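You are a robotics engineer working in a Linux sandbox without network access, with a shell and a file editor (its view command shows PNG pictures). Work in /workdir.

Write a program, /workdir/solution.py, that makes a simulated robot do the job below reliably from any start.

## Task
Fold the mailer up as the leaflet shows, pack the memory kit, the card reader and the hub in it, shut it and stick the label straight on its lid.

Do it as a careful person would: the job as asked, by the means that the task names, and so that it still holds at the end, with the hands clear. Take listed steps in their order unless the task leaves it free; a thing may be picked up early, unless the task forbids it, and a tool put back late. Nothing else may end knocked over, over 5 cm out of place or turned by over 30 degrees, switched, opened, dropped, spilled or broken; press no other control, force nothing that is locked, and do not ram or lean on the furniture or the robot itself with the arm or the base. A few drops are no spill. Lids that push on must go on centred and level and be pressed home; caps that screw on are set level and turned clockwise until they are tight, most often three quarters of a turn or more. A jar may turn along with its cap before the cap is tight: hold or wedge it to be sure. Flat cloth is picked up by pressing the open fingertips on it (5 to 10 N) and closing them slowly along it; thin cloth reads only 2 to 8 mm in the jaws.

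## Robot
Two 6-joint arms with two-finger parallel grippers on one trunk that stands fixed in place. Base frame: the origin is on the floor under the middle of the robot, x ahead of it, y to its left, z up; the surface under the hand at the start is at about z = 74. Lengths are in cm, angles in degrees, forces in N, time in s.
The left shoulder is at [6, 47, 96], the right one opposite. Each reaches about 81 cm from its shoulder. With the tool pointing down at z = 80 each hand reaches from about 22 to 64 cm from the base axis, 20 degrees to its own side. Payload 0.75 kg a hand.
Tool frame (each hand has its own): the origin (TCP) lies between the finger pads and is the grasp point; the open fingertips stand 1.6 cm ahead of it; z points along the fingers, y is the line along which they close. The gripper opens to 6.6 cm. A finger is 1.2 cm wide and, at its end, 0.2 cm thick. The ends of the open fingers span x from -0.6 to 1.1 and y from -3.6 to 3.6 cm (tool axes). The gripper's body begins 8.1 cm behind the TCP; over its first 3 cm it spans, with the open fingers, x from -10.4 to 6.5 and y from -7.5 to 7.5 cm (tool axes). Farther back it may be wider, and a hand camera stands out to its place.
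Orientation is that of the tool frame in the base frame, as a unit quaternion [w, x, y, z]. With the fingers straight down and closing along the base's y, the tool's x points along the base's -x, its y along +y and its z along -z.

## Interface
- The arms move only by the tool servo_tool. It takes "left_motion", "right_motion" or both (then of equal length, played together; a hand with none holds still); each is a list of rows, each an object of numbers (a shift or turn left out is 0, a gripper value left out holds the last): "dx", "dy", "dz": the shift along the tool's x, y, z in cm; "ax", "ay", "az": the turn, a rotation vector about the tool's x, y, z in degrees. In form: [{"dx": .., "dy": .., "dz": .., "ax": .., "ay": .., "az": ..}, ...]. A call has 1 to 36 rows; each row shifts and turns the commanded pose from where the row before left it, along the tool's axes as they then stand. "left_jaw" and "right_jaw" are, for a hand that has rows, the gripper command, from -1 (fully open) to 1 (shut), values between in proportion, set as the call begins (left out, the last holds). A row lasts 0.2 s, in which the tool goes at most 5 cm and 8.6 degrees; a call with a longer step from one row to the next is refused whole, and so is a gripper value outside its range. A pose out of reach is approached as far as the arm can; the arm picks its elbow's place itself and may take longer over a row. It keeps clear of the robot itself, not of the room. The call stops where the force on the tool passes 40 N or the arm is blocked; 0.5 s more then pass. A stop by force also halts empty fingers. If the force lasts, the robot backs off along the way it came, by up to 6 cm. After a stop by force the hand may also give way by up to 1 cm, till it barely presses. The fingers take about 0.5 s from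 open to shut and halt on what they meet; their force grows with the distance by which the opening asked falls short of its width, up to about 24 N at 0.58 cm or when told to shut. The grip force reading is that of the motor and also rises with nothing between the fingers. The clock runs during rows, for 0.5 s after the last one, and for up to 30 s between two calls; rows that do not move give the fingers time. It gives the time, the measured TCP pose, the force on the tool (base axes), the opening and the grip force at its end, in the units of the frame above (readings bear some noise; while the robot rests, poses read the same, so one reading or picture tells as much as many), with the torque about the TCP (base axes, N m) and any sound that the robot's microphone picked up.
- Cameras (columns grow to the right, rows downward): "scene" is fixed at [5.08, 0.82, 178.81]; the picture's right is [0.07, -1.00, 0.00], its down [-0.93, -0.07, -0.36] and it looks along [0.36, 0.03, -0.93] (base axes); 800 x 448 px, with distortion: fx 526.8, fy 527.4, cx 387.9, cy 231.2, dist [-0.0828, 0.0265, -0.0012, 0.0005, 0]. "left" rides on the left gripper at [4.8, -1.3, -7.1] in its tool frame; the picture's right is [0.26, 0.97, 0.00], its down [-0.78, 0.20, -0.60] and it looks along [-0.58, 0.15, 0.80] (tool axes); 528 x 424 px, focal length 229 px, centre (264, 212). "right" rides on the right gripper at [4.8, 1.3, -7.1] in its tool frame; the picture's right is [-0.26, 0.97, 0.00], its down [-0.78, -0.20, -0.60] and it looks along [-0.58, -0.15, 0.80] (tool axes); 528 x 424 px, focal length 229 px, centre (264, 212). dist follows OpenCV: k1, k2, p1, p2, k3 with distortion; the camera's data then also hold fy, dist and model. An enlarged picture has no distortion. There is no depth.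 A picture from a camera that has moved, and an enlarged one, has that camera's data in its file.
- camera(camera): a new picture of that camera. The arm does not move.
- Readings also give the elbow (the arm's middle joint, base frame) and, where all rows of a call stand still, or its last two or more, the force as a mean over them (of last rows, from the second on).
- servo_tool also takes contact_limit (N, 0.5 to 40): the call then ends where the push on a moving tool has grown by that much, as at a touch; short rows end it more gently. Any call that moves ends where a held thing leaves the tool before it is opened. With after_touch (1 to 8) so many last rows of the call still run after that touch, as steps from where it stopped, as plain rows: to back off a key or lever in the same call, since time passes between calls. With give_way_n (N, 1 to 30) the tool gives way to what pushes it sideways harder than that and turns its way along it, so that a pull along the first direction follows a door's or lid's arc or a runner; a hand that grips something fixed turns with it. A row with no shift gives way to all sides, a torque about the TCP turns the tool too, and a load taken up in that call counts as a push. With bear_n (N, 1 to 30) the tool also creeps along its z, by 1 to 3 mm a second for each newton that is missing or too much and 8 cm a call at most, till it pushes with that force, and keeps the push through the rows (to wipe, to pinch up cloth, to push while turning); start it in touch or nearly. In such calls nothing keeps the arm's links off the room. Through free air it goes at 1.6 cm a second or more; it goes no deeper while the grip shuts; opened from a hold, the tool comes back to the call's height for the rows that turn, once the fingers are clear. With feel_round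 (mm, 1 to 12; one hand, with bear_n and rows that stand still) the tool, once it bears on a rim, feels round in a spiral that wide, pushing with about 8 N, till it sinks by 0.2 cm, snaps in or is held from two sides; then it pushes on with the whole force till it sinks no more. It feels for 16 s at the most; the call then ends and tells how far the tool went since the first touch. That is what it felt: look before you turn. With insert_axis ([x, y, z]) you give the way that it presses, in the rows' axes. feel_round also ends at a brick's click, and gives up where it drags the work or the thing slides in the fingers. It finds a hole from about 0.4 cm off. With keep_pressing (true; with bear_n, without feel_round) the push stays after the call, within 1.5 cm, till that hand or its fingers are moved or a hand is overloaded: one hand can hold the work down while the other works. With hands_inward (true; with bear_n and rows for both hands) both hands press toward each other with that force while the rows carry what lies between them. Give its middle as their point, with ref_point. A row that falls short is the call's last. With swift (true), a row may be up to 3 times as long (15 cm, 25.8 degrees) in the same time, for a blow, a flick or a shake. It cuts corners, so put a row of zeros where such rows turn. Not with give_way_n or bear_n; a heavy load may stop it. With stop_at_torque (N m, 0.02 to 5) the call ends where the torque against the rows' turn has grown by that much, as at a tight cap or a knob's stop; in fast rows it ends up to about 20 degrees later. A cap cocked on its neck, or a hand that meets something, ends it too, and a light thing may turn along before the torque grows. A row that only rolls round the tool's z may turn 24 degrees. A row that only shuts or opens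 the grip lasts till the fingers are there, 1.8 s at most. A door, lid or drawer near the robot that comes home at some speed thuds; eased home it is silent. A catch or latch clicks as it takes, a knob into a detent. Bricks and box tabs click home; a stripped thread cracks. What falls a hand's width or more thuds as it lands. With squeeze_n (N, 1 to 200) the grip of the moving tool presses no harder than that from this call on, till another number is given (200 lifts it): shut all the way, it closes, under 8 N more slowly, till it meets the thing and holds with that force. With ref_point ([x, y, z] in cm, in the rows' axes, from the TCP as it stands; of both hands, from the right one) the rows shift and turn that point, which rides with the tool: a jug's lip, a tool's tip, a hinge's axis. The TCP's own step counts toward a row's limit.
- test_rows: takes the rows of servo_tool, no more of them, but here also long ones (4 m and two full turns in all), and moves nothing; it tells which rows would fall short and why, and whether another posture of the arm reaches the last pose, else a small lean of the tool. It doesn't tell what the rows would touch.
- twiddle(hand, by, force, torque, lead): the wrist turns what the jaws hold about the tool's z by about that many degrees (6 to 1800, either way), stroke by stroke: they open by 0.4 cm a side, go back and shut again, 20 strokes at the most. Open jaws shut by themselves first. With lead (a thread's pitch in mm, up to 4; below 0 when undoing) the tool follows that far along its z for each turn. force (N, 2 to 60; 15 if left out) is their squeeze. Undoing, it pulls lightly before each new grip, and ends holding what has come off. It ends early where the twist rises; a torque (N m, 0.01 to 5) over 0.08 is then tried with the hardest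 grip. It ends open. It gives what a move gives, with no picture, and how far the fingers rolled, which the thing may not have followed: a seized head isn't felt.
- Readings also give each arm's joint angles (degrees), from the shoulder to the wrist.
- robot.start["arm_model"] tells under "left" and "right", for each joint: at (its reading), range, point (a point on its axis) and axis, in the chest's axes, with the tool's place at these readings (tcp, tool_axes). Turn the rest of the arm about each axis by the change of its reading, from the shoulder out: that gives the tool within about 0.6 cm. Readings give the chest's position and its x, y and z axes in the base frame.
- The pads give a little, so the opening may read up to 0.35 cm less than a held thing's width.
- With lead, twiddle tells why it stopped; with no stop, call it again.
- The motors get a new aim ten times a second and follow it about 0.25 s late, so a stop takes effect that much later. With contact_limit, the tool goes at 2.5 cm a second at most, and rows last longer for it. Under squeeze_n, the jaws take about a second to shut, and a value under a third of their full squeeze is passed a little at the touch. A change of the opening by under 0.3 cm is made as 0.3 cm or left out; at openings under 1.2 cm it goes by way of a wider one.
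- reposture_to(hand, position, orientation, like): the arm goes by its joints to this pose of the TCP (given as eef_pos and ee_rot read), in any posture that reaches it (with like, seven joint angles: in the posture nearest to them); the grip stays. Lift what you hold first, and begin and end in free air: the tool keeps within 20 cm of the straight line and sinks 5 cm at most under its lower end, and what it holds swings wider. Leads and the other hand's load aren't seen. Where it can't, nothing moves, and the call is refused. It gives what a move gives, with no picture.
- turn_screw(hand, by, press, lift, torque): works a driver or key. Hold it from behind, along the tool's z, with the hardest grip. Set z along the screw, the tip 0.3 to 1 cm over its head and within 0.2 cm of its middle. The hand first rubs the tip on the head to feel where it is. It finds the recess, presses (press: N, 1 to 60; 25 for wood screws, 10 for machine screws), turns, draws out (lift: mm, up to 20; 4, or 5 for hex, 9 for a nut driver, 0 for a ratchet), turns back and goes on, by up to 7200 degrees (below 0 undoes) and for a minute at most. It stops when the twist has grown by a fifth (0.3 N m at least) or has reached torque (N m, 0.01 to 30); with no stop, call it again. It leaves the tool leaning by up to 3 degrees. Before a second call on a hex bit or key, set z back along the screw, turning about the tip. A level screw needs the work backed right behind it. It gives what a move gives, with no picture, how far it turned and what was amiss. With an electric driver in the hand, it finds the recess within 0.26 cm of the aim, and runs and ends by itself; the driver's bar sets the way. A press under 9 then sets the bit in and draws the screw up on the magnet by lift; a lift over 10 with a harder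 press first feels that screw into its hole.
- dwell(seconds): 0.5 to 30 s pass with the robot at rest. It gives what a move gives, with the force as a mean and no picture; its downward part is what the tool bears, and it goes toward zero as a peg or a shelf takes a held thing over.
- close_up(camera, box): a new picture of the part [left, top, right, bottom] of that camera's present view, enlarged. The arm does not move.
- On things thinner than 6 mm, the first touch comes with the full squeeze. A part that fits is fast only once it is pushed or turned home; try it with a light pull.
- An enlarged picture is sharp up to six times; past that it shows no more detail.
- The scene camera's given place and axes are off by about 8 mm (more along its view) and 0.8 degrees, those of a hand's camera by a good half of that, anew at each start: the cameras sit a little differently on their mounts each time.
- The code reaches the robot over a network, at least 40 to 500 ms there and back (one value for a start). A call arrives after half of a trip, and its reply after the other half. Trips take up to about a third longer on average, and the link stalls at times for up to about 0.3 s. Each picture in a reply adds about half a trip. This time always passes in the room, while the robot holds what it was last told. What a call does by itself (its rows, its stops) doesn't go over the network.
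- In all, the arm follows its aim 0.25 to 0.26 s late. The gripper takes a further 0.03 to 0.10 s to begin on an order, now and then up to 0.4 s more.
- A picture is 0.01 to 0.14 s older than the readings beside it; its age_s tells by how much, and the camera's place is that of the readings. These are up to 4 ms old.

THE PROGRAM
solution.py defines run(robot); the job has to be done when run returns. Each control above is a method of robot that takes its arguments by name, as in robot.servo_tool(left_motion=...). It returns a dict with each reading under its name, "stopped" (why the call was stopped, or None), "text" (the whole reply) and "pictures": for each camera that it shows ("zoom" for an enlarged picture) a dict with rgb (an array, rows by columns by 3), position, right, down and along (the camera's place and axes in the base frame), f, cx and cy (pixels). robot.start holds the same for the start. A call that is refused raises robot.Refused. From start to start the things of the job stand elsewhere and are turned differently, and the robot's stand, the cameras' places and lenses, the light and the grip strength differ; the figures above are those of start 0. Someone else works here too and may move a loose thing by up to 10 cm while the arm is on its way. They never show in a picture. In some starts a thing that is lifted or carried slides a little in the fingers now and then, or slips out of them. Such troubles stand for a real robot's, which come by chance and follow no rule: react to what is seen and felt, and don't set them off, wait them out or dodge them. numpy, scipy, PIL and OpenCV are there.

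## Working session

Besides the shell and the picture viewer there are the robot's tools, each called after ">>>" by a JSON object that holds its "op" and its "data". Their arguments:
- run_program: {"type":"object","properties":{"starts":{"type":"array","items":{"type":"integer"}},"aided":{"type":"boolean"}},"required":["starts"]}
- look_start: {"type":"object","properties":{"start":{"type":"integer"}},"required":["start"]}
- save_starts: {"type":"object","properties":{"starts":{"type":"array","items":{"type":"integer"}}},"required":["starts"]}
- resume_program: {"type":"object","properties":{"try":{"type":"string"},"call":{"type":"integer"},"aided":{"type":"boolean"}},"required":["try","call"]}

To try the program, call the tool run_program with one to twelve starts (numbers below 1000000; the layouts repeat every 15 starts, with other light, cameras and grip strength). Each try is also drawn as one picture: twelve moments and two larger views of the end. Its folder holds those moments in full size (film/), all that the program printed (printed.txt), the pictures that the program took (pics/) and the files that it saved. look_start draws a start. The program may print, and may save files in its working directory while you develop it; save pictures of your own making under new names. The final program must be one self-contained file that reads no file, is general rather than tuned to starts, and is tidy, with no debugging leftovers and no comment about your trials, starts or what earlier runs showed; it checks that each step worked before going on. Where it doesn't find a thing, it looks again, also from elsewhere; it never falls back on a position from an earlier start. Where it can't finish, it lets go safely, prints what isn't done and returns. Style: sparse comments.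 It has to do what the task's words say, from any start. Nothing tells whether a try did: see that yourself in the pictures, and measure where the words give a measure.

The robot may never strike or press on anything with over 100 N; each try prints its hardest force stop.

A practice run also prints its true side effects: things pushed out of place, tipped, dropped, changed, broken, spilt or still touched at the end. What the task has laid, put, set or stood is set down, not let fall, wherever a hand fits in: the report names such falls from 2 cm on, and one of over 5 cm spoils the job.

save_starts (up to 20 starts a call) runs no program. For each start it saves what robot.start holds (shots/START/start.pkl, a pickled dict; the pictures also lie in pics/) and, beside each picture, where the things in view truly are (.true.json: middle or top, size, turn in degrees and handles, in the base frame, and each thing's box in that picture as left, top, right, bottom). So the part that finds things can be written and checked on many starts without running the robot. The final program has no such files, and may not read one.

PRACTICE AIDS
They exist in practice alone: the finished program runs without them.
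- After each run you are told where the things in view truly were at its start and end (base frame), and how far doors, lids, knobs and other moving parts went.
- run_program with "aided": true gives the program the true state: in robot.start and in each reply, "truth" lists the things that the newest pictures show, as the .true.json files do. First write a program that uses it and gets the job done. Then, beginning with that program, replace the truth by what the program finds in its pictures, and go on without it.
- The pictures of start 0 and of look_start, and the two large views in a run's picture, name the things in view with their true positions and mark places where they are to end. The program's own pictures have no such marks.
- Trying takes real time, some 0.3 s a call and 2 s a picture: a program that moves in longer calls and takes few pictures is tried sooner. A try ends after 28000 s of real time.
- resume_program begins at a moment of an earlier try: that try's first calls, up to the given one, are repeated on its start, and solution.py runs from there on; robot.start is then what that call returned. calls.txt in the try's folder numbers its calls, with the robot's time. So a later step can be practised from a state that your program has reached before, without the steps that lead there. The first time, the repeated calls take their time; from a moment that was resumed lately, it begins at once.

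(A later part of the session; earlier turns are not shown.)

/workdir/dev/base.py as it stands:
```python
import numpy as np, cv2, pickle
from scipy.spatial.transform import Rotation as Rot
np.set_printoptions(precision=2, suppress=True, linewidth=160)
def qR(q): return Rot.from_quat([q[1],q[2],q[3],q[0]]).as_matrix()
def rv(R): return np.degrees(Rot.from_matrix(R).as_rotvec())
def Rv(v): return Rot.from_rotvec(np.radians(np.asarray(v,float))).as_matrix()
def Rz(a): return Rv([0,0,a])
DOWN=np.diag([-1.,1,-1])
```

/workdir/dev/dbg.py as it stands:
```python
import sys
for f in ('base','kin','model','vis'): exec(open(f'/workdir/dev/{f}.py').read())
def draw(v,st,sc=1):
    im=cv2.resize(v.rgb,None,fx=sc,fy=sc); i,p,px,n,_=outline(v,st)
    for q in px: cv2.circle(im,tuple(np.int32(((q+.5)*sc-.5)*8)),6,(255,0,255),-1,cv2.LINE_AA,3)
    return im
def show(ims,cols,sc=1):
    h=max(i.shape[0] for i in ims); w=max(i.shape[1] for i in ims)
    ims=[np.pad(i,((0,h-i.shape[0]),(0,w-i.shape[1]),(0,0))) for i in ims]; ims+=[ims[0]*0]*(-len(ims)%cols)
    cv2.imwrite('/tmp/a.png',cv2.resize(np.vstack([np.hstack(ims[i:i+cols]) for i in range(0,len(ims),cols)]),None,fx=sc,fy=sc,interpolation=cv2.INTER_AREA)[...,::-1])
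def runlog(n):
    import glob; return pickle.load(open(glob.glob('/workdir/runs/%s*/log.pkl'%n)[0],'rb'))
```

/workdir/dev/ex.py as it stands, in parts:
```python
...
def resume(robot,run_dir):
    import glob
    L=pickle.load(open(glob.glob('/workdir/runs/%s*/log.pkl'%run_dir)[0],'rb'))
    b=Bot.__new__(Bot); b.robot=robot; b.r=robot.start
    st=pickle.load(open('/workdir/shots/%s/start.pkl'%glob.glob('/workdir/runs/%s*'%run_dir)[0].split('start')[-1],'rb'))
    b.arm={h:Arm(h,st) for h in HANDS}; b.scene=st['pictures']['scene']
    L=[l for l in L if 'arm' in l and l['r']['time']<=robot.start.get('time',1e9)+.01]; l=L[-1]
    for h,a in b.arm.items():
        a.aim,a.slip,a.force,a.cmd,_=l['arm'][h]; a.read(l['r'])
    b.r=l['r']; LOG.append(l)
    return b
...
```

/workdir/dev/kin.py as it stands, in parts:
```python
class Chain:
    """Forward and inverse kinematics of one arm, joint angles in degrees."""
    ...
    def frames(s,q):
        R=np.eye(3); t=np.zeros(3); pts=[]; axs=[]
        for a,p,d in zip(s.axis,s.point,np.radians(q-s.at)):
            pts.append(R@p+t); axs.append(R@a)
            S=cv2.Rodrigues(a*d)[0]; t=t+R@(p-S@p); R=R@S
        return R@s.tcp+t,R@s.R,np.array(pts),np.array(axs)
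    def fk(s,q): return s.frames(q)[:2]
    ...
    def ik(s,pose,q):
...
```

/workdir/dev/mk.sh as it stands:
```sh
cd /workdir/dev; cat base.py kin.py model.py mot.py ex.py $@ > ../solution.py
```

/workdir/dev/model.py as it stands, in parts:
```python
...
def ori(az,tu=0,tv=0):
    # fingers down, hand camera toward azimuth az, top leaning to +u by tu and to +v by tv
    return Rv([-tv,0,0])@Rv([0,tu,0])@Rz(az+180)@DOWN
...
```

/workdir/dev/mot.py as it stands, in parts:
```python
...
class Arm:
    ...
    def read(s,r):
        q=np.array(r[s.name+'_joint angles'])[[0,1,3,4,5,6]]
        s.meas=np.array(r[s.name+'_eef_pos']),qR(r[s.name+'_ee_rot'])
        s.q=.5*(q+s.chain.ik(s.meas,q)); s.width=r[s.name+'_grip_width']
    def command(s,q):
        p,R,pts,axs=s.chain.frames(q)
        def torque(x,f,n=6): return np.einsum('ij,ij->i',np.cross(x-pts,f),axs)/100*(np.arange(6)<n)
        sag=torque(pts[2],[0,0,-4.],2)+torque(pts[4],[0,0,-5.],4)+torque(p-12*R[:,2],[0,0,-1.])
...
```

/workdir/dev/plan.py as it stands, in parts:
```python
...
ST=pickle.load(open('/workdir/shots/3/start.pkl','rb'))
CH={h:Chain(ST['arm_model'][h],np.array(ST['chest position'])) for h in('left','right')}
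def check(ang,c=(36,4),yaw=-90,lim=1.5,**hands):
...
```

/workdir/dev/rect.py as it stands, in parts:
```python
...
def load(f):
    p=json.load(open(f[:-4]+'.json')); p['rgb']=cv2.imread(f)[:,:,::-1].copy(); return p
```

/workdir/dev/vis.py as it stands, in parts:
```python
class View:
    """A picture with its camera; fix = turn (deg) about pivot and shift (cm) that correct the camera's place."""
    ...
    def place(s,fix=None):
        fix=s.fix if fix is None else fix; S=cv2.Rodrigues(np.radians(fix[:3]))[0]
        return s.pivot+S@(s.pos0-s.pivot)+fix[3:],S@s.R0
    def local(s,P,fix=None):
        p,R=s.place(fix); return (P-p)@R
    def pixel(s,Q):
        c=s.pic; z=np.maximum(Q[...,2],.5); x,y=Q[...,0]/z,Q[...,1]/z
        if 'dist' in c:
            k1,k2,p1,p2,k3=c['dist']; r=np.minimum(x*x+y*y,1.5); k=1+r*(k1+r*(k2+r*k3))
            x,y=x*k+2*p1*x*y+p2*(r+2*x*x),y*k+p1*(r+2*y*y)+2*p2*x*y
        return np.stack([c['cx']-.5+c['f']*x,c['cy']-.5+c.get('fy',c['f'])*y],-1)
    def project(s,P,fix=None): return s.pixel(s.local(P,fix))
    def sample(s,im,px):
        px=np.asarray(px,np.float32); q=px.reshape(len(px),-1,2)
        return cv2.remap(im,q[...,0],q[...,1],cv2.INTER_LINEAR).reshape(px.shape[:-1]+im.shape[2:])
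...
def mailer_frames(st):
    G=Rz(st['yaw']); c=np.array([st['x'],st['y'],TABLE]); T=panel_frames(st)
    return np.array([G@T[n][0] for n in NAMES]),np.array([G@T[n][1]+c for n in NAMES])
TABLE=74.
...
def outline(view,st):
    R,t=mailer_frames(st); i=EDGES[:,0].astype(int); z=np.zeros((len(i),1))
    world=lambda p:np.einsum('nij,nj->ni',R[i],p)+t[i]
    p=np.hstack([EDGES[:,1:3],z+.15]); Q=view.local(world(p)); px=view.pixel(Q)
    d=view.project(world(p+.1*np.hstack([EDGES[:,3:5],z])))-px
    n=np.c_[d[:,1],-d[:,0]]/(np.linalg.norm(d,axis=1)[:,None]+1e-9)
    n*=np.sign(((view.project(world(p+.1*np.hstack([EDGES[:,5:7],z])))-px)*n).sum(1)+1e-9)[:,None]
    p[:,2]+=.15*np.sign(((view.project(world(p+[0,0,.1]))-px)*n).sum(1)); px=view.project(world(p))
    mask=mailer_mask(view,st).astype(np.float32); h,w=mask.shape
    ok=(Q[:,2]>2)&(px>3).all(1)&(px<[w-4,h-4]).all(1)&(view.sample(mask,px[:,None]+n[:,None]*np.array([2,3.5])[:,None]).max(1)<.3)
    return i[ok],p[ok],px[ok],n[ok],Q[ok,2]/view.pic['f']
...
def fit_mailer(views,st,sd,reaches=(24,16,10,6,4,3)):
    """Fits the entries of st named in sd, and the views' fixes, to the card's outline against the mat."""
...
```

View /tmp/a.png

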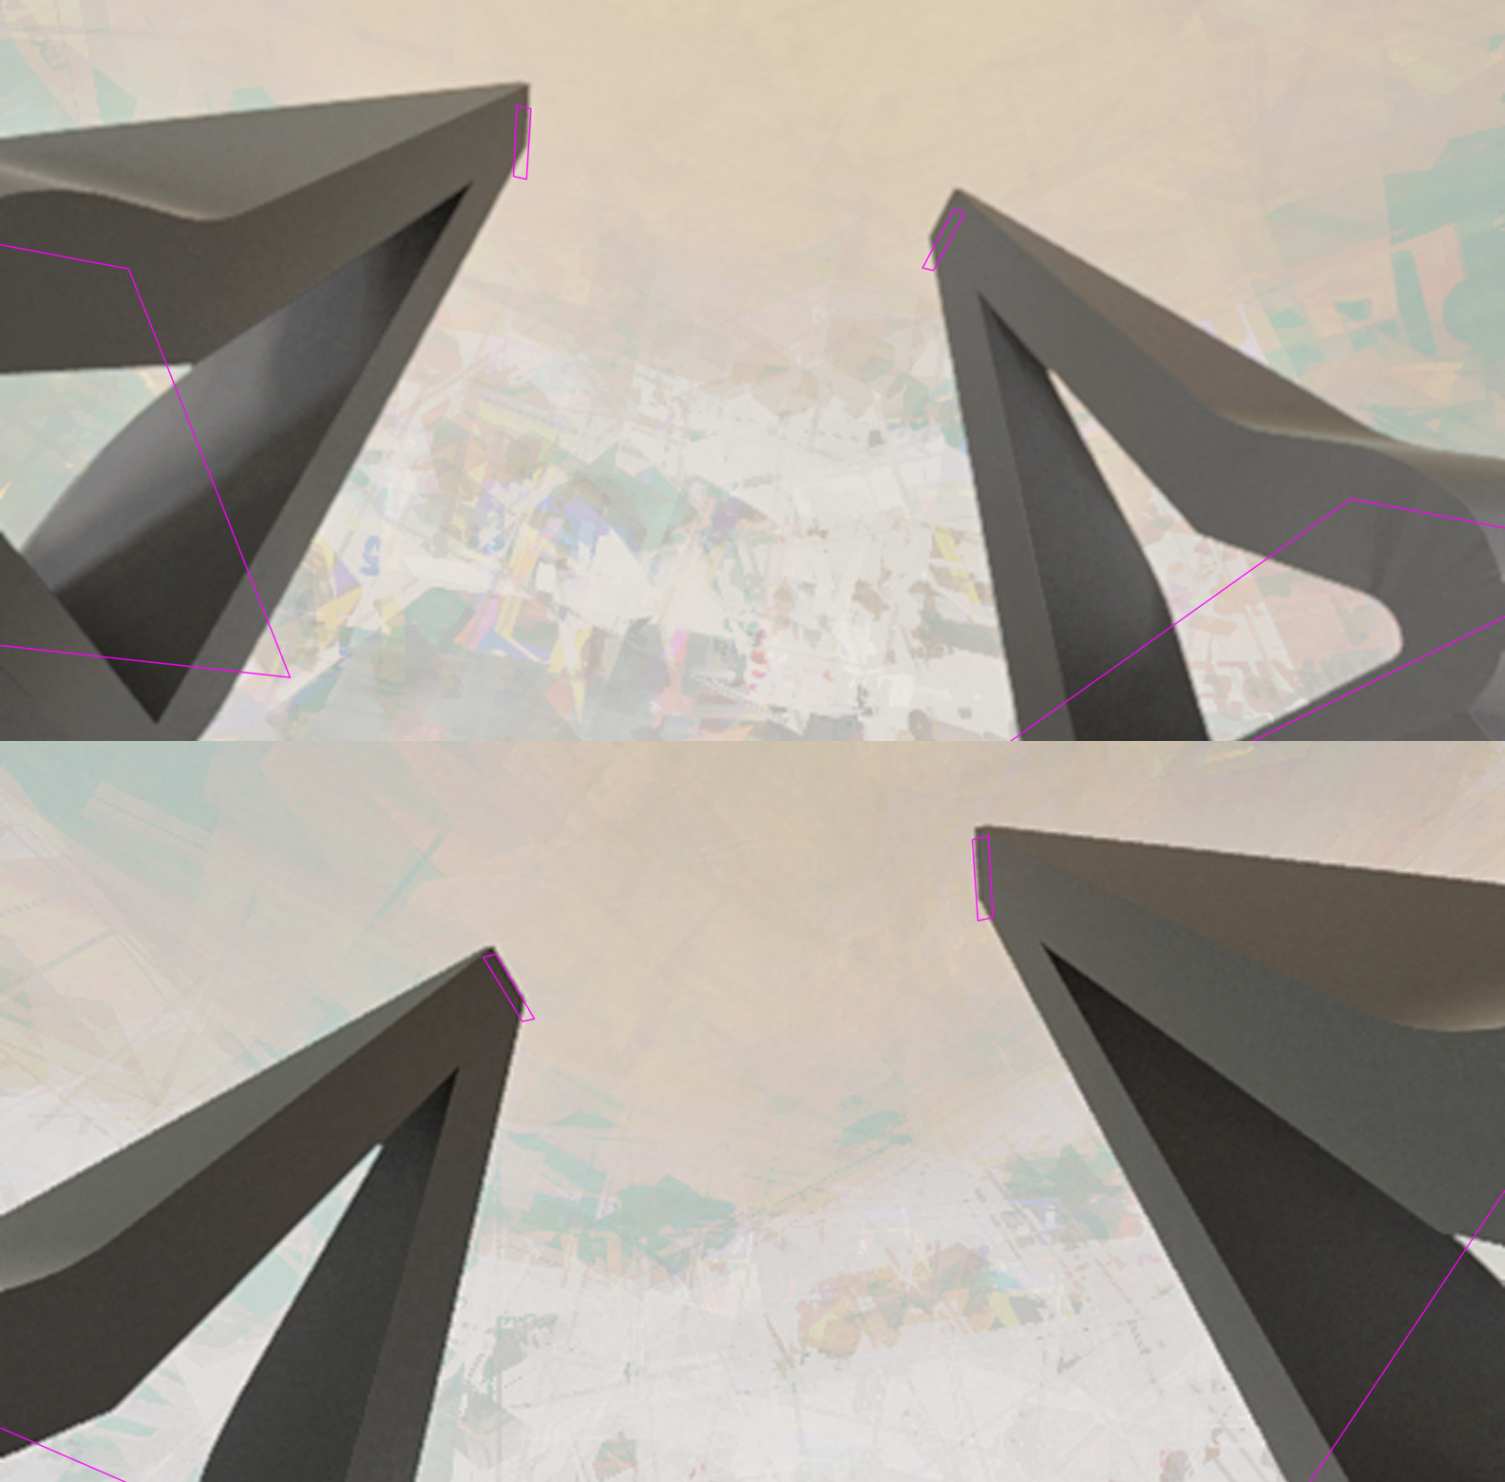

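```bash
cd /workdir; cat > /tmp/t.py <<'E'
exec(open('/workdir/dev/dbg.py').read())
from scipy.optimize import least_squares
def pts(M,o):
    A,B,A2,B2=M.reshape(4,3); out=[]
    for sy in(1,-1):
        for a,b,n,sg in((A2,A,16,1),(A+(B-A)*.15,B+(A-B)*.1,5,1),(B,B2,16,1)):
            for t in (np.arange(n)+.5)/n: out.append([*((a+(b-a)*t+[0,o,0])*[1,sy,1]),*((b-a)*[1,sy,1]),sy])
    return np.array(out)
def cam(d,x): return d['c']+x[3:],Rv(x[:3])@d['C']
def pr(d,x,P): c,C=cam(d,x); return d['v'].pixel((P-c)@C)
def match(d,x,M,reach):
    S=pts(M,d['o']); px=pr(d,x,S[:,:3]); t=pr(d,x,S[:,:3]+.01*S[:,3:6])-px; n=np.c_[-t[:,1],t[:,0]]*S[:,6:]; n/=np.linalg.norm(n,axis=1)[:,None]
    k=np.arange(-reach-4,reach+5.); g=d['v'].sample(d['g'],px[:,None]+n[:,None]*k[:,None]); j=np.arange(4,len(k)-4); r=np.arange(len(px))
    sc=(g[:,j+2]-g[:,j-2])*(g[:,j-3]<75)*(g[:,j+3]>85); best=(sc/(1+(k[j]/reach)**2)).argmax(1); w=best[:,None]+4+np.arange(-2,3); e=np.maximum(g[r[:,None],w+1]-g[r[:,None],w-1],0)**2+1e-6
    ok=(sc[r,best]>35)&(px>2).all(1)&(px<[525,421]).all(1)
    return ok,px+n*((e*k[w]).sum(1)/e.sum(1))[:,None],n
D=[]
for s in range(15):
    st=pickle.load(open(f'/workdir/shots/{s}/start.pkl','rb'))
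    for h in('left','right'):
        v=View(st['pictures'][h]); p,R=np.array(st[h+'_eef_pos']),qR(st[h+'_ee_rot'])
        D.append(dict(v=v,c=R.T@(v.pos0-p),C=R.T@v.R0,g=v.im[...,1].copy(),o=st[h+'_grip_width']/2,x=np.zeros(6)))
M=np.array([.8,.12,1.6, -.28,0,1.6, 1.9,1.5,-2, -1.6,0,-2.]); M0=M.copy(); sd=np.repeat([.5,.4],3)
def r1(x,d,M): ok,px,n=d['m']; return np.r_[((pr(d,x,pts(M,d['o'])[ok,:3])-px[ok])*n[ok]).sum(1)/.7,x/sd]
for reach in(36,30,20,12,8,5,3,3):
    for d in D:
        d['m']=match(d,d['x'],M,reach); d['x']=least_squares(r1,d['x'],args=(d,M),loss='soft_l1',f_scale=reach/3,max_nfev=8).x
    free=[0,1,2,3,5,6,7,9,10]
    for it in range(2):
      Hs=np.diag([25.]*9); gs=25*(M-M0)[free]
      for d in D:
        r=r1(d['x'],d,M); w=1/(1+(r/(reach/2))**2); w[-6:]=1
        Jx=np.array([(r1(d['x']+e,d,M)-r)/1e-3 for e in np.eye(6)*1e-3]).T; Jm=np.array([(r1(d['x'],d,M+e)-r)/1e-3 for e in np.eye(12)[free]*1e-3]).T
        P=np.diag(w)-(w[:,None]*Jx)@np.linalg.solve(Jx.T@(w[:,None]*Jx),Jx.T*w); Hs+=Jm.T@P@Jm; gs+=Jm.T@P@r
      M[free]-=np.linalg.solve(Hs,gs)
      for d in D: d['x']=least_squares(r1,d['x'],args=(d,M),loss='soft_l1',f_scale=reach/3,max_nfev=8).x
    print(reach,M)
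for d in D[:14]: print(d['x'],d['m'][0].sum(),np.median(abs(r1(d['x'],d,M))).round(2))
X=np.array([d['x'] for d in D]); print(X[::2].mean(0),X[1::2].mean(0),X.std(0))
ims=[]
for d in D[:6]:
    im=d['v'].rgb.copy()
    for q in pr(d,d['x'],pts(M,d['o'])[:,:3]): cv2.circle(im,tuple(np.int32(q*8)),8,(255,0,255),-1,cv2.LINE_AA,3)
    ims.append(im[100:380])
show(ims,3)
E
python3 /tmp/t.py
```

```text
36 [ 0.73  0.07  2.61 -0.14  0.    2.17  1.99  1.49 -2.   -2.09  0.45 -2.  ]
30 [ 0.75  0.06  1.94 -0.18  0.    1.78  1.78  1.11 -2.   -1.49  0.37 -2.  ]
20 [ 0.75  0.06  1.76 -0.18  0.    1.57  1.71  1.2  -2.   -1.48  0.35 -2.  ]
12 [ 0.79  0.05  1.72 -0.17  0.    1.59  1.62  1.48 -2.   -1.47  0.35 -2.  ]
8 [ 0.81  0.04  1.72 -0.17  0.    1.62  1.61  1.53 -2.   -1.46  0.34 -2.  ]
5 [ 0.81  0.04  1.68 -0.17  0.    1.6   1.6   1.54 -2.   -1.43  0.33 -2.  ]
3 [ 0.81  0.04  1.68 -0.17  0.    1.6   1.59  1.56 -2.   -1.42  0.33 -2.  ]
3 [ 0.81  0.04  1.68 -0.17  0.    1.6   1.59  1.56 -2.   -1.42  0.33 -2.  ]
[ 0.36  0.12 -0.07  0.29  0.22 -0.28] 70 0.09
[ 0.05 -0.01  0.21 -0.33  0.23  0.9 ] 68 0.07
[ 0.14 -0.18 -0.47 -0.55  0.1  -0.19] 72 0.1
[ 0.04 -0.14 -0.17 -0.34  0.08  0.79] 74 0.18
[ 0.03  0.17 -0.06 -0.13  0.25  0.43] 71 0.1
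[-0.73 -0.13  0.26 -0.4   0.57 -0.21] 69 0.1
[ 0.57  0.2  -0.13  0.84 -0.39 -1.37] 68 0.09
[-0.29  0.05  0.53  0.31  0.06 -0.52] 74 0.1
[ 0.39  0.53 -0.13  0.16 -0.26 -0.12] 71 0.13
[-0.28 -0.29  0.37 -0.19 -0.2   0.19] 69 0.12
[ 0.57 -0.49 -0.52 -0.27  0.08  0.4 ] 68 0.11
[ 0.14 -0.22  0.11  0.18 -0.21  0.28] 70 0.12
[ 0.32 -0.26 -0.46 -0.06 -0.04 -0.78] 74 0.13
[-0.37  0.05  0.43 -0.07 -0.35  0.67] 69 0.07
[ 0.1   0.05 -0.21 -0.   -0.01  0.  ] [-0.04 -0.05  0.15  0.   -0.01 -0.01] [0.32 0.28 0.33 0.37 0.23 0.56]
```

View /tmp/a.png

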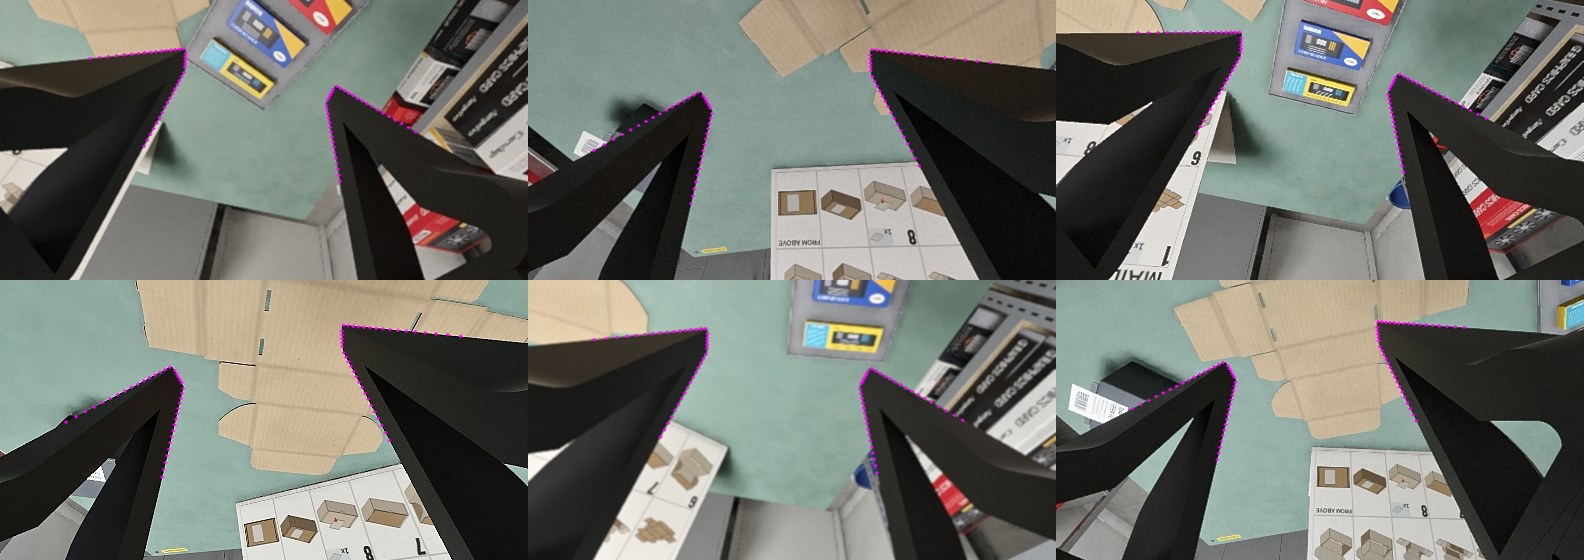

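```bash
cd /workdir
cat >> dev/vis.py <<'E'
FINGER=np.array([[1.59,1.56,-2],[.81,.04,1.68],[-.17,0,1.6],[-1.42,.33,-2]])
def finger_outline(width):
    out=[]
    for side in(1,-1):
        for a,b,n,t0,t1 in zip(FINGER,FINGER[1:],(16,5,16),(0,.15,0),(1,.9,1)):
            out+=[[*((a+(b-a)*t+[0,width/2,0])*[1,side,1]),*((b-a)*[1,side,1]),side] for t in t0+(t1-t0)*(np.arange(n)+.5)/n]
    return np.array(out)
MOUNT_SD=np.repeat([.4,.5],3)
def fit_mount(view,grey,eye,width):
    """How the hand camera sits on the gripper, from the open fingers' dark outline; returns the fix and its residual function."""
    S=finger_outline(width); x=np.zeros(6); r=np.arange(len(S))
    proj=lambda x,P:view.pixel((P-eye[0]-x[3:])@Rv(x[:3])@eye[1])
    for reach in(44,36,30,20,12,8,5,3):
        px=proj(x,S[:,:3]); t=proj(x,S[:,:3]+.01*S[:,3:6])-px; n=np.c_[-t[:,1],t[:,0]]*S[:,6:]; n/=np.linalg.norm(n,axis=1)[:,None]
        k=np.arange(-reach-4,reach+5.); g=view.sample(grey,px[:,None]+n[:,None]*k[:,None]); j=np.arange(4,len(k)-4)
        step=(g[:,j+2]-g[:,j-2])*(g[:,j-3]<75)*(g[:,j+3]>85); best=(step/(1+(k[j]/reach)**2)).argmax(1)
        w=best[:,None]+4+np.arange(-2,3); e=np.maximum(g[r[:,None],w+1]-g[r[:,None],w-1],0)**2+1e-6
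        ok=step[r,best]>35; px=px+n*((e*k[w]).sum(1)/e.sum(1))[:,None]
        res=lambda x,ok=ok,px=px,n=n:((proj(x,S[ok,:3])-px[ok])*n[ok]).sum(1)/.7
        x=least_squares(lambda x:np.r_[res(x),x/MOUNT_SD],x,loss='soft_l1',f_scale=reach/3,max_nfev=8).x
    return x,res
E
sed -i 's/^from scipy.spatial.transform.*/&\nfrom scipy.optimize import least_squares/' dev/base.py
cat > /tmp/t.py <<'E'
exec(open('/workdir/dev/dbg.py').read())
S0=pickle.load(open('/workdir/shots/0/start.pkl','rb'))
L=runlog('017'); st=dict(x=33.1,y=8.8,yaw=-71.2)
for h in('left','right'):
    ch=Chain(S0['arm_model'][h],np.array(S0['chest position'])); D=[]
    v=View(S0['pictures'][h]); p,R=ch.fk(ch.at); eye=R.T@(v.pos0-p),R.T@v.R0
    for k,l in enumerate(L):
        if l.get('pic')!=h: continue
        v=View(l['cam'],l['r'][h+'_eef_pos'],(4,1.5)); s,e=fit_mailer([v],st,{},(40,30,24,16,10,6,4,3,3))
        q=np.array(l['r'][h+'_joint angles'])[[0,1,3,4,5,6]]; p,R=np.array(l['r'][h+'_eef_pos']),qR(l['r'][h+'_ee_rot']); q=.5*(q+ch.ik((p,R),q))
        i,P,px,n,sg=e['found'][0]; Rm,t=mailer_frames(st); W=np.einsum('nij,nj->ni',Rm[i],P)+t[i]
        _,_,pts,axs=ch.frames(q)
        tq=lambda x,f,n=6:np.einsum('ij,ij->i',np.cross(x-pts,f),axs)/100*(np.arange(6)<n)
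        g=tq(pts[2],[0,0,-8.],2)+tq(pts[4],[0,0,-9.],4)+tq(p-12*R[:,2]-R[:,0],[0,0,-7.])
        slip=[m for m in L[:k] if 'arm' in m][-1]['arm'][h][1]
        D.append((v,q,*eye,W,px,n,sg,g,slip,p,R))
    mt,mres=fit_mount(v,np.percentile([d[0].im[...,1] for d in D],75,axis=0).astype(np.float32),eye,6.59); print(h,mt,eye[0])
    def pose(x,d):
        v,q,c,C,W,px,n,sg,g,slip,_,_=d
        p,R=ch.fk(q+x[:6]+x[12:18]*g+x[18:24]*np.tanh(g/.05)+x[24:30]*slip); 
        return p+R@(c+x[9:12]),R@Rv(x[6:9])@C,p,R
    def res(x,sd):
        out=[x/sd,mres(x[6:12])*2]
        for d in D:
            p,R,_,_=pose(x,d); v,q,c,C,W,px,n,sg=d[:8]; out.append(((v.pixel(((W-[33,9,74])@Rz(x[32]).T+[33+x[30],9+x[31],74]-p)@R)-px)*n).sum(1)/sg/2)
        return np.concatenate(out)
    for name,sd in(('offs',[3,.5,.4,1e-4,1e-4,1e-4]),('grav',[3,.5,.4,1,1e-4,1e-4]),('lash',[3,.5,.4,1e-4,1,1e-4]),('slip',[3,.5,.4,1e-4,1e-4,1])):
        sd=np.r_[np.repeat(sd,[6,3,3,6,6,6]),.05,.05,.3]; r=least_squares(res,np.zeros(33),args=(sd,),loss='soft_l1',x_scale=sd); x=r.x
        def own(d,c): return d[0].place()[0]+d[0].place()[1]@d[3].T@-d[2]-(c[0]+c[1]@d[3].T@-d[2])
        E=np.array([np.r_[rv(d[0].place()[1]@pose(x,d)[1].T),own(d,pose(x,d))] for d in D])
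        print(name,'cost %.0f'%r.cost,'dq',x[:6],'mount',x[6:12],x[30:],'\n   ',x[12:30][abs(x[12:30])>1e-3],'res',E.std(0))
E
python3 /tmp/t.py
```

```text
left [ 0.29  0.01 -0.09  0.29  0.17 -0.28] [ 4.73 -1.28 -7.11]
offs cost 257 dq [-0.38 -0.05  0.07  3.24 -1.99 -1.92] mount [ 0.58  0.04  0.1   0.3   0.23 -0.3 ] [ 0.13 -0.48 -1.08] 
    [] res [0.19 0.14 0.18 0.08 0.13 0.06]
grav cost 231 dq [-0.61 -0.79  0.59  3.25 -2.13 -1.95] mount [ 0.57  0.04  0.08  0.29  0.23 -0.29] [ 0.12 -0.23 -0.82] 
    [ 0.05 -0.    0.1   0.2   2.36] res [0.2  0.15 0.15 0.06 0.13 0.04]
lash cost 249 dq [-0.36 -0.02  0.03  3.25 -2.01 -1.99] mount [ 0.57  0.05  0.08  0.29  0.23 -0.3 ] [ 0.13 -0.51 -1.09] 
    [-0.    0.   -0.02  0.03  0.27] res [0.21 0.13 0.14 0.08 0.13 0.06]
slip cost 202 dq [-0.45 -0.27  0.42  3.28 -2.21 -2.  ] mount [ 0.54  0.08  0.07  0.29  0.22 -0.3 ] [ 0.13 -0.39 -0.99] 
    [-0.04  0.04 -0.01  0.02 -0.01  0.04] res [0.22 0.15 0.16 0.06 0.13 0.05]
right [-0.01 -0.03  0.24 -0.32  0.22  0.89] [ 4.82  1.22 -7.08]
offs cost 233 dq [-0.21 -0.13  0.17  0.15  0.37  2.91] mount [ 0.15  0.03  0.34 -0.34  0.25  0.9 ] [-0.03 -0.09 -0.45] 
    [] res [0.23 0.16 0.14 0.06 0.09 0.06]
grav cost 216 dq [-0.19  0.61 -0.09  0.13  0.45  2.78] mount [ 0.15  0.07  0.35 -0.34  0.25  0.89] [-0.02 -0.03 -0.33] 
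    [-0.05 -0.01 -0.3  -0.06  4.6 ] res [0.23 0.17 0.1  0.06 0.09 0.06]
lash cost 223 dq [-0.23 -0.05  0.02  0.17  0.42  2.82] mount [ 0.16  0.03  0.36 -0.34  0.25  0.9 ] [-0.03 -0.09 -0.41] 
    [-0.01  0.   -0.01  0.03  0.26] res [0.23 0.17 0.1  0.06 0.09 0.06]
slip cost 222 dq [-0.21 -0.14  0.21  0.16  0.31  2.9 ] mount [ 0.16  0.04  0.35 -0.34  0.25  0.9 ] [-0.03 -0.07 -0.45] 
    [-0.02 -0.   -0.01 -0.01 -0.01 -0.  ] res [0.23 0.17 0.14 0.07 0.09 0.06]
```

```bash
cd /workdir; mkdir -p old; cp dev/mot.py dev/ex.py old/; cat > dev/mot.py <<'E'
FRICTION=np.array([.3,.58,.53,.28,.18,.36])
STIFF=np.radians([71,250,240,60,75,16])
HANDS=('left','right')
class Arm:
    def __init__(s,name,start):
        s.name=name; s.model=Chain(start['arm_model'][name],np.array(start['chest position'])); s.chain=s.model
        s.read(start); s.aim=s.q.copy(); s.slip=np.array([0,-1.,0,0,0,0]); s.force=np.zeros(3); s.tip=np.array([.32,0,1.6])
        s.cmd=s.model.fk(s.command(s.aim))
        v=View(start['pictures'][name]); p,R=s.model.fk(s.q); s.eye=R.T@(v.pos0-p),R.T@v.R0; s.fix=np.zeros(15)
    def corrected(s,fix):
        c=copy.copy(s.model); c.at=c.at-fix[:6]; c.point=c.point+fix[12:]; c.tcp=c.tcp+fix[12:]; return c
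    def camera(s,q,fix=None):
        fix=s.fix if fix is None else fix; p,R=s.corrected(fix).fk(q)
        return p+R@(s.eye[0]+fix[9:12]),R@Rv(fix[6:9])@s.eye[1],p
    def read(s,r):
        q=np.array(r[s.name+'_joint angles'])[[0,1,3,4,5,6]]
        s.raw=np.array(r[s.name+'_eef_pos']),qR(r[s.name+'_ee_rot'])
        s.q=.5*(q+s.model.ik(s.raw,q)); s.width=r[s.name+'_grip_width']
    def command(s,q):
        p,R,pts,axs=s.model.frames(q)
        def torque(x,f,n=6): return np.einsum('ij,ij->i',np.cross(x-pts,f),axs)/100*(np.arange(6)<n)
        sag=torque(pts[2],[0,0,-4.],2)+torque(pts[4],[0,0,-5.],4)+torque(p-12*R[:,2],[0,0,-1.])
        return q+FRICTION*s.slip+(torque(p+R@s.tip,s.force)-sag)/STIFF
    def step(s,pose,force):
        q=s.chain.ik(pose,s.aim); s.slip=np.clip(s.slip+(q-s.aim)/.12,-1,1); s.aim=q; s.force=force
        if np.linalg.norm(s.chain.fk(q)[0]-pose[0])>.2: log('  SHORT',s.name,pose[0],q)
        p,R=s.cmd; s.cmd=s.model.fk(s.command(q))
        return dict(zip(('dx','dy','dz','ax','ay','az'),map(float,(*(R.T@(s.cmd[0]-p)),*rv(R.T@s.cmd[1])))))
    def pose(s): return s.chain.fk(s.aim)
    def now(s): return s.chain.fk(s.q)
def line(a,b,n):
    d=rv(a[1].T@b[1]); return [(a[0]+(b[0]-a[0])*t,a[1]@Rv(d*t)) for t in np.arange(1,n+1)/n]
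def steps(a,b,step): return np.linspace(a,b,int(np.ceil(abs(b-a)/step))+1)[1:]
class Bot:
    """Moves the fingertips through points given in the mailer's frame."""
    def __init__(s,robot):
        s.robot=robot; s.r=robot.start; s.arm={h:Arm(h,s.r) for h in HANDS}; s.st=dict(x=36.,y=4.,yaw=-90.); s.scene_fix=np.zeros(6)
        s.scene={k:v for k,v in s.r['pictures']['scene'].items()}; s.frame()
    def frame(s,st=None):
        st=st or s.st; s.c=np.array([st['x'],st['y'],TABLE]); s.G=Rz(st['yaw'])
    def play(s,paths,forces,jaw=None,free=False,**kw):
        n=len(next(iter(paths.values())))
        for i in range(0,n,36):
            a={h+'_motion':[s.arm[h].step((s.c+s.G@(p-R@s.arm[h].tip),s.G@R),f) for (p,R),f in list(zip(v,forces[h]))[i:i+36]] for h,v in paths.items()}
            a.update({h+'_jaw':j for h,j in (jaw or {}).items()})
            s.r=s.robot.servo_tool(**a,**kw); st=s.r['stopped']
            for arm in s.arm.values(): arm.read(s.r)
            if st:
                for h in paths:
                    a=s.arm[h]; a.cmd=a.raw; a.aim=a.q.copy(); a.force=np.zeros(3)
                return st
        if free:
            for h in paths:
                a=s.arm[h]; a.cmd=a.model.fk(a.command(a.aim)+.6*(a.q-a.aim)*(np.abs(a.slip)>.99))
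    def at(s,h,real=False):
        a=s.arm[h]; p,R=a.now() if real else a.pose(); return s.G.T@(p+R@a.tip-s.c),s.G.T@R
    def lag(s,h): return s.at(h,True)[0]-s.at(h)[0]
    def tip(s,**t):
        for h,y in t.items(): s.arm[h].tip=np.array([.32,y,1.6])
    def mv(s,step=3.,jaw=None,force={},free=False,turn=6.,kw={},rows=2,**to):
        to={h:v if isinstance(v,list) else [v] for h,v in to.items()}
        segs=max(map(len,to.values())); cur={h:s.at(h) for h in to}; paths={h:[] for h in to}
        for i in range(segs):
            nxt={h:v[min(i,len(v)-1)] for h,v in to.items()}
            nxt={h:(cur[h][0] if p is None else np.array(p,float),cur[h][1] if R is None else R) for h,(p,R) in nxt.items()}
            n=max(max(np.linalg.norm(nxt[h][0]-cur[h][0])/step,np.linalg.norm(rv(cur[h][1].T@nxt[h][1]))/turn,1 if segs>1 else rows) for h in to)
            for h in to: paths[h]+=line(cur[h],nxt[h],int(np.ceil(n)))
            cur=nxt
        forces={}
        for h,v in paths.items():
            f0=s.arm[h].force; f1=s.G@np.array(force[h],float) if h in force else f0
            forces[h]=[f0+(f1-f0)*min(1,(k+1)/min(len(v),4)) for k in range(len(v))]
        return s.play(paths,forces,jaw,free,**kw)
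    def path(s,A,jaw=None,**fn):
        P={h:[f(a) for a in A] for h,f in fn.items()}
        return s.play({h:[(np.array(p[0],float),p[1]) for p in v] for h,v in P.items()},{h:[s.G@np.array(p[2],float) for p in v] for h,v in P.items()},jaw)
    def press(s,**f): return s.mv(rows=4,force=f,**{h:(None,None) for h in f})
    def grip(s,**j): return s.mv(rows=3,jaw=j,**{h:(None,None) for h in j})
    def land(s,**to):
        for z in (4,1.2): s.mv(free=True,step=2 if z==4 else 1,**{h:(np.add(p,[0,0,z]),R) for h,(p,R) in to.items()})
        return s.mv(step=.4,**to)
    def hand_view(s,h,sd=(.3,.15)):
        a=s.arm[h]; r=s.robot.camera(camera=h); v=View(r['pictures'][h],sd=sd); v.q=a.q.copy()
        v.pos0,v.R0,v.pivot=a.camera(v.q); return v
    def scene_view(s,P=None,size=None,sd=(.1,.1)):
        if P is None: pic=s.robot.camera(camera='scene')['pictures']['scene']
        else:
            v=View(s.scene); v.fix=s.scene_fix; x,y=v.project(np.array(P,float)); H,W=v.rgb.shape[:2]
            h=min(v.pic['f']*size/v.local(P)[2]/2,H/2); w=h*W/H; x=np.clip(x,w,W-w); y=np.clip(y,h,H-h)
            pic=s.robot.close_up(camera='scene',box=[int(x-w),int(y-h),int(x+w),int(y+h)])['pictures']['zoom']
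        v=View(pic,sd=sd); v.fix=s.scene_fix.copy(); return v
E
sed -i 's/^import numpy as np, cv2, pickle/import numpy as np, cv2, pickle, copy/' dev/base.py
cat >> dev/vis.py <<'E'
def search_mailer(views,st,span,turn,step=1.):
    """Best place for the mailer on a grid about st, by card inside its outline and mat outside."""
    c=np.array([st['x'],st['y'],TABLE]); R,t=mailer_frames(st); probes=[]
    for v in views:
        i,p,px,n,_=outline(v,st); k=slice(None,None,max(1,len(i)//90))
        if not len(i): continue
        P=(np.einsum('nij,nj->ni',R[i],p)+t[i])[k]; d=n[k]@v.place()[1][:,:2].T*.7*step
        probes.append((v,v.card-v.mat,np.vstack([P-d,P+d])-c,np.repeat([1.,-1],len(P))))
    g=np.arange(-span,span+.01,step); shifts=np.array([(x,y,0) for x in g for y in g]); best=(-1e9,0,0)
    for a in np.arange(-turn,turn+.01,3*step):
        score=sum(v.sample(im,v.project((P@Rz(a).T+c)[None]+shifts[:,None]))@sg for v,im,P,sg in probes)
        best=max(best,(score.max(),a,score.argmax()))
    return {**st,'x':st['x']+shifts[best[2],0],'y':st['y']+shifts[best[2],1],'yaw':st['yaw']+best[1]},best[0]/sum(len(p[3]) for p in probes)
E
cat > dev/job.py <<'E'
SIDE={'left':-1,'right':1}
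POSE_SD=dict(x=1.,y=1.,yaw=3.)
def outward(h,lean=0,tv=0,roll=0): return ori(90-SIDE[h]*(90+roll),SIDE[h]*lean,tv)
class Job(Bot):
    def calibrate(s):
        s.frame(dict(x=34,y=4,yaw=-90))
        s.mv(free=True,jaw=dict(left=-1,right=-1),**{h:((SIDE[h]*30,-3,27),outward(h,15,0,45)) for h in HANDS})
        scene=s.scene_view(sd=(.8,.8)); st,score=search_mailer([scene],dict(x=37,y=3,yaw=-90),20,60)
        st,_=fit_mailer([scene],st,dict(x=5,y=5,yaw=10),(10,6,4,3)); log('scene',st,score)
        scene=s.scene_view(np.array([st['x'],st['y'],TABLE])+Rz(st['yaw'])@[0,7,0],48,(.8,.8))
        s.frame(dict(x=35,y=st['y']*.6,yaw=-90)); views={h:[] for h in HANDS}
        for u,v,w,lean,tv,roll in((16,-2,20,5,0,0),(15,-4,14,10,-15,60),(14,-2,11,30,-15,95),(13,4,10,30,0,10),(15,9,13,25,10,-45),(17,9,16,5,-5,-70),(17,2,9,-5,0,-15),(16,-2,14,20,-10,35)):
            s.mv(free=True,**{h:((SIDE[h]*u,v,w),outward(h,lean,tv,roll)) for h in HANDS})
            for h in HANDS: views[h].append(s.hand_view(h))
        fingers={}
        for h,a in s.arm.items():
            grey=np.percentile([v.im[...,1] for v in views[h]],75,axis=0).astype(np.float32)
            a.fix[6:12],fingers[h]=fit_mount(views[h][0],grey,a.eye,a.width)
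        x=np.r_[st['x'],st['y'],st['yaw'],s.arm['left'].fix,s.arm['right'].fix]; x0=np.r_[x[:3],np.zeros(30)]
        sd=np.r_[3,3,3,np.tile(np.r_[.7,.7,.7,3,3,3,MOUNT_SD,.3,.3,.3],2)]
        for wide in(True,False,False):
            data=[]
            for k,h in enumerate(HANDS):
                for v in views[h]:
                    v.pos0,v.R0,v.pivot=s.arm[h].camera(v.q); v.fix[:]=0; v.sd=np.repeat((4,2) if wide else (1,.5),3)
                    _,e=fit_mailer([v],st,{},(40,30,24,16,10,6,4,3) if wide else (16,10,6,4,3))
                    i,p,px,n,sg=e['found'][0]
                    if e['hits']>max(40,.35*e['of']) and e['rms']<1.3: data.append((k,v,p,px,n,sg))
            def residual(x):
                out=[(x-x0)/sd]+[2*fingers[h](x[9+15*k:15+15*k]) for k,h in enumerate(HANDS)]; G=Rz(x[2])
                for k,v,p,px,n,sg in data:
                    c,R,_=s.arm[HANDS[k]].camera(v.q,x[3+15*k:18+15*k]); out.append(((v.pixel((p@G.T+[x[0],x[1],TABLE]-c)@R)-px)*n).sum(1)/sg/2)
                return np.concatenate(out)
            r=least_squares(residual,x,loss='soft_l1',x_scale=sd,max_nfev=15); x=r.x; st=dict(zip(('x','y','yaw'),x))
            for k,h in enumerate(HANDS): s.arm[h].fix=x[3+15*k:18+15*k].copy()
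            log('cal',len(data),'%.2f'%np.median(np.abs(r.fun)),x[:3])
        for a in s.arm.values(): a.chain=a.corrected(a.fix); log(a.name,a.fix)
        s.st=st; s.frame(); _,e=fit_mailer([scene],st,{},(30,20,12,8,5,3)); s.scene_fix=scene.fix; log('scene fix',scene.fix,e['hits'],e['of'])
    def find(s,views,sd=POSE_SD):
        s.st,e=fit_mailer(views,s.st,sd,(16,10,6,4,3)); s.frame(); log('find',{k:round(v,1) for k,v in s.st.items() if k in sd},e['hits'],e['of'])
    def drag(s,goal):
        P={h:((SIDE[h]*12,0,.3),outward(h,20)) for h in HANDS}
        s.mv(free=True,jaw=dict(left=1,right=1),**{h:(np.add(p,[0,0,8]),R) for h,(p,R) in P.items()})
        s.land(**P); s.press(left=(0,0,-7),right=(0,0,-7))
        s.st.update(goal); s.frame(); s.mv(step=.8,**P); s.press(left=(0,0,0),right=(0,0,0))
        s.mv(step=1.5,jaw=dict(left=-1,right=-1),**{h:[(np.add(p,[0,0,3]),R),((SIDE[h]*16,0,12),R)] for h,(p,R) in P.items()})
        s.find([s.hand_view(h) for h in HANDS],dict(x=2,y=2,yaw=5))
E
cat > dev/ex.py <<'E'
import glob,re
_lf=open('log.txt','w')
def log(*a): print(*a,file=_lf); _lf.flush()
SHORT={'front wall':'front','back wall':'back','lid':'lid','tuck flap':'flap'}
for _s,_n in(('left','L'),('right','R')):
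    SHORT.update({_s+' outer wall':'outer'+_n,_s+' wall top':'top'+_n,_s+' inner wall':'inner'+_n,_s+' front ear':'earF'+_n,_s+' back ear':'earB'+_n,_s+' lid wing':'wing'+_n})
class Proxy:
    def __init__(s,robot): s.robot=robot; s.start=robot.start; s.n=0; s.truth=robot.start.get('truth'); s.Refused=robot.Refused; s.ang={}; s.job=None
    def __getattr__(s,name):
        def f(**k):
            r=getattr(s.robot,name)(**k); s.n+=1
            if r.get('pictures'):
                s.truth=r.get('truth') or []; s.new={SHORT.get(t['name'][7:],t['name']):t['now'] for t in s.truth if 'now' in t}; s.ang.update(s.new)
            if name=='servo_tool':
                extra=[l for l in r['text'].split('\n') if not re.match(r'(time|left_|right_|chest|left joints|right joints|truth|stops so far)',l)]
                if extra: log('  !!',s.n,r['time'],extra)
            return r
        return f
def save(j,tag):
    d={k:v for k,v in j.__dict__.items() if k not in('robot','arm','r')}
    arms={h:{k:(v.__dict__ if isinstance(v,Chain) else v) for k,v in a.__dict__.items()} for h,a in j.arm.items()}
    pickle.dump((d,arms,j.robot.n,j.robot.ang,{k:v for k,v in j.r.items() if k!='pictures'}),open('state_%s.pkl'%tag,'wb')); log('== saved',tag,'call',j.robot.n,'t',j.r['time'])
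def begin(robot,run=None,tag=None):
    robot=Proxy(robot)
    if not run: return Job(robot)
    d,arms,robot.n,robot.ang,r=pickle.load(open(glob.glob('/workdir/runs/%s*/state_%s.pkl'%(run,tag))[0],'rb'))
    j=Job.__new__(Job); j.__dict__=d; j.robot=robot; j.r=r; j.arm={}
    for h,a in arms.items():
        j.arm[h]=A=Arm.__new__(Arm); A.__dict__=a
        for k in('model','chain'): c=Chain.__new__(Chain); c.__dict__=a[k]; a[k]=c
    return j
def tr(j,name):
    for t in j.robot.truth or []:
        if t['name']==name: return t
def look(j,tag='',cam=None,update=False,size=34,at=(0,0,4)):
    v=j.hand_view(cam) if cam else j.scene_view(j.c+j.G@at,size); m=tr(j,'mailer')
    if update:
        j.st.update(j.robot.ang)
        if m: j.st.update(x=m['centre'][0],y=m['centre'][1],yaw=m['yaw']); j.frame()
    log(tag,'t%.1f'%j.r['time'],m and (m['centre'],m['yaw'],m['tilt']),' '.join('%s=%.0f'%kv for kv in j.robot.new.items() if abs(kv[1])>1.5),'|',*[h[0]+str(j.lag(h).round(1)) for h in HANDS])
    return j.robot.ang
E
sed -i 's/base.py kin.py model.py mot.py ex.py/base.py kin.py model.py vis.py mot.py job.py ex.py/' dev/mk.sh
cat > dev/e7.py <<'E'
def run(robot):
    j=begin(robot); j.calibrate(); look(j,'cal'); j.drag(dict(x=36.5,y=6,yaw=-90)); look(j,'drag'); save(j,'flat')
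E
sh dev/mk.sh e7.py
```

```text
(no output)
```

>>> {"op": "run_program", "data": {"starts": [3], "aided": true}}

```text
start 3: the program ran to its end; ended at 50 s after 39 calls; force stops 0; side effects: none; picture: runs/019_start3/film.png
truly, at the start (base frame, cm): mailer middle [35.4, 11.3, 74.1], turned -87.0 degrees; memory kit middle [45.4, 42.0, 75.2], turned 82.0 degrees; mailer inside top [35.8, 11.3, 74.3], turned -87.0 degrees; card reader middle [52.9, 40.9, 75.2], turned 82.0 degrees; hub middle [60.5, 39.9, 75.2], turned 82.0 degrees; label middle [32.9, -32.3, 81.5], turned -95.0 degrees; mailer right outer wall middle [35.9, -1.3, 74.1], turned to -0.0 degrees (shut 90.0, open 0.0); mailer right wall top middle [36.1, -4.8, 74.1], turned to 0.0 degrees (shut 90.0, open 0.0); mailer right inner wall middle [36.2, -8.4, 74.1], turned to 0.0 degrees (shut 90.0, open 0.0); mailer right front ear middle [27.4, -0.4, 74.1], turned to -0.0 degrees (shut 90.0, open 0.0); mailer right back ear middle [44.4, 0.3, 74.1], turned to 0.0 degrees (shut 90.0, open 0.0); mailer left inner wall middle [34.5, 31.0, 74.1], turned to 0.0 degrees (shut 90.0, open 0.0); mailer left wall top middle [34.6, 27.5, 74.1], turned to 0.0 degrees (shut 90.0, open 0.0); order tray middle [52.9, 40.9, 74.4], turned 82.0 degrees; mailer left back ear middle [43.3, 23.1, 74.1], turned to 0.0 degrees (shut 90.0, open 0.0); mailer front wall middle [26.7, 10.9, 74.1], turned to 0.0 degrees (shut 90.0, open 0.0)
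truly, at the end (base frame, cm): mailer middle [36.8, 6.2, 74.2], turned -90.0 degrees; memory kit middle [45.4, 42.0, 75.2], turned 82.0 degrees; mailer inside top [37.2, 6.2, 74.3], turned -90.0 degrees; card reader middle [52.9, 40.9, 75.2], turned 82.0 degrees; hub middle [60.5, 39.9, 75.2], turned 82.0 degrees; label middle [32.9, -32.3, 81.5], turned -95.0 degrees; mailer right wall top middle [36.7, -10.0, 74.2], turned to 0.1 degrees (shut 90.0, open 0.0); mailer right inner wall middle [36.6, -13.5, 74.2], turned to 0.0 degrees (shut 90.0, open 0.0); mailer left wall top middle [36.9, 22.4, 74.2], turned to 0.2 degrees (shut 90.0, open 0.0); mailer right outer wall middle [36.7, -6.4, 74.2], turned to 0.0 degrees (shut 90.0, open 0.0); mailer left outer wall middle [36.9, 18.8, 74.2], turned to 0.0 degrees (shut 90.0, open 0.0); mailer left inner wall middle [36.9, 25.9, 74.2], turned to -0.0 degrees (shut 90.0, open 0.0); mailer left front ear middle [28.4, 17.6, 74.2], turned to 0.0 degrees (shut 90.0, open 0.0); mailer right front ear middle [28.2, -5.1, 74.2], turned to 0.0 degrees (shut 90.0, open 0.0); mailer right back ear middle [45.2, -5.3, 74.2], turned to 0.0 degrees (shut 90.0, open 0.0); mailer left back ear middle [45.4, 17.5, 74.2], turned to 0.0 degrees (shut 90.0, open 0.0)
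truly, parts that move: mailer right outer wall turns from 90 (shut) to 0 (open) degrees: -0 at the start, -0 to -0 on the way, 0 at the end; mailer right wall top turns from 90 (shut) to 0 (open) degrees: 0 at the start, 0 to 0.1 on the way, 0.1 at the end; mailer right inner wall turns from 90 (shut) to 0 (open) degrees: 0 at the start, 0 to 0 on the way, 0 at the end; mailer right front ear turns from 90 (shut) to 0 (open) degrees: -0 at the start, -0 to -0 on the way, 0 at the end; mailer right back ear turns from 90 (shut) to 0 (open) degrees: 0 at the start, 0 to 0 on the way, 0 at the end; mailer left inner wall turns from 90 (shut) to 0 (open) degrees: 0 at the start, 0 to 0 on the way, -0 at the end; mailer left wall top turns from 90 (shut) to 0 (open) degrees: 0 at the start, 0 to 0.2 on the way, 0.2 at the end; mailer left back ear turns from 90 (shut) to 0 (open) degrees: 0 at the start, 0 to 0 on the way, 0 at the end
```

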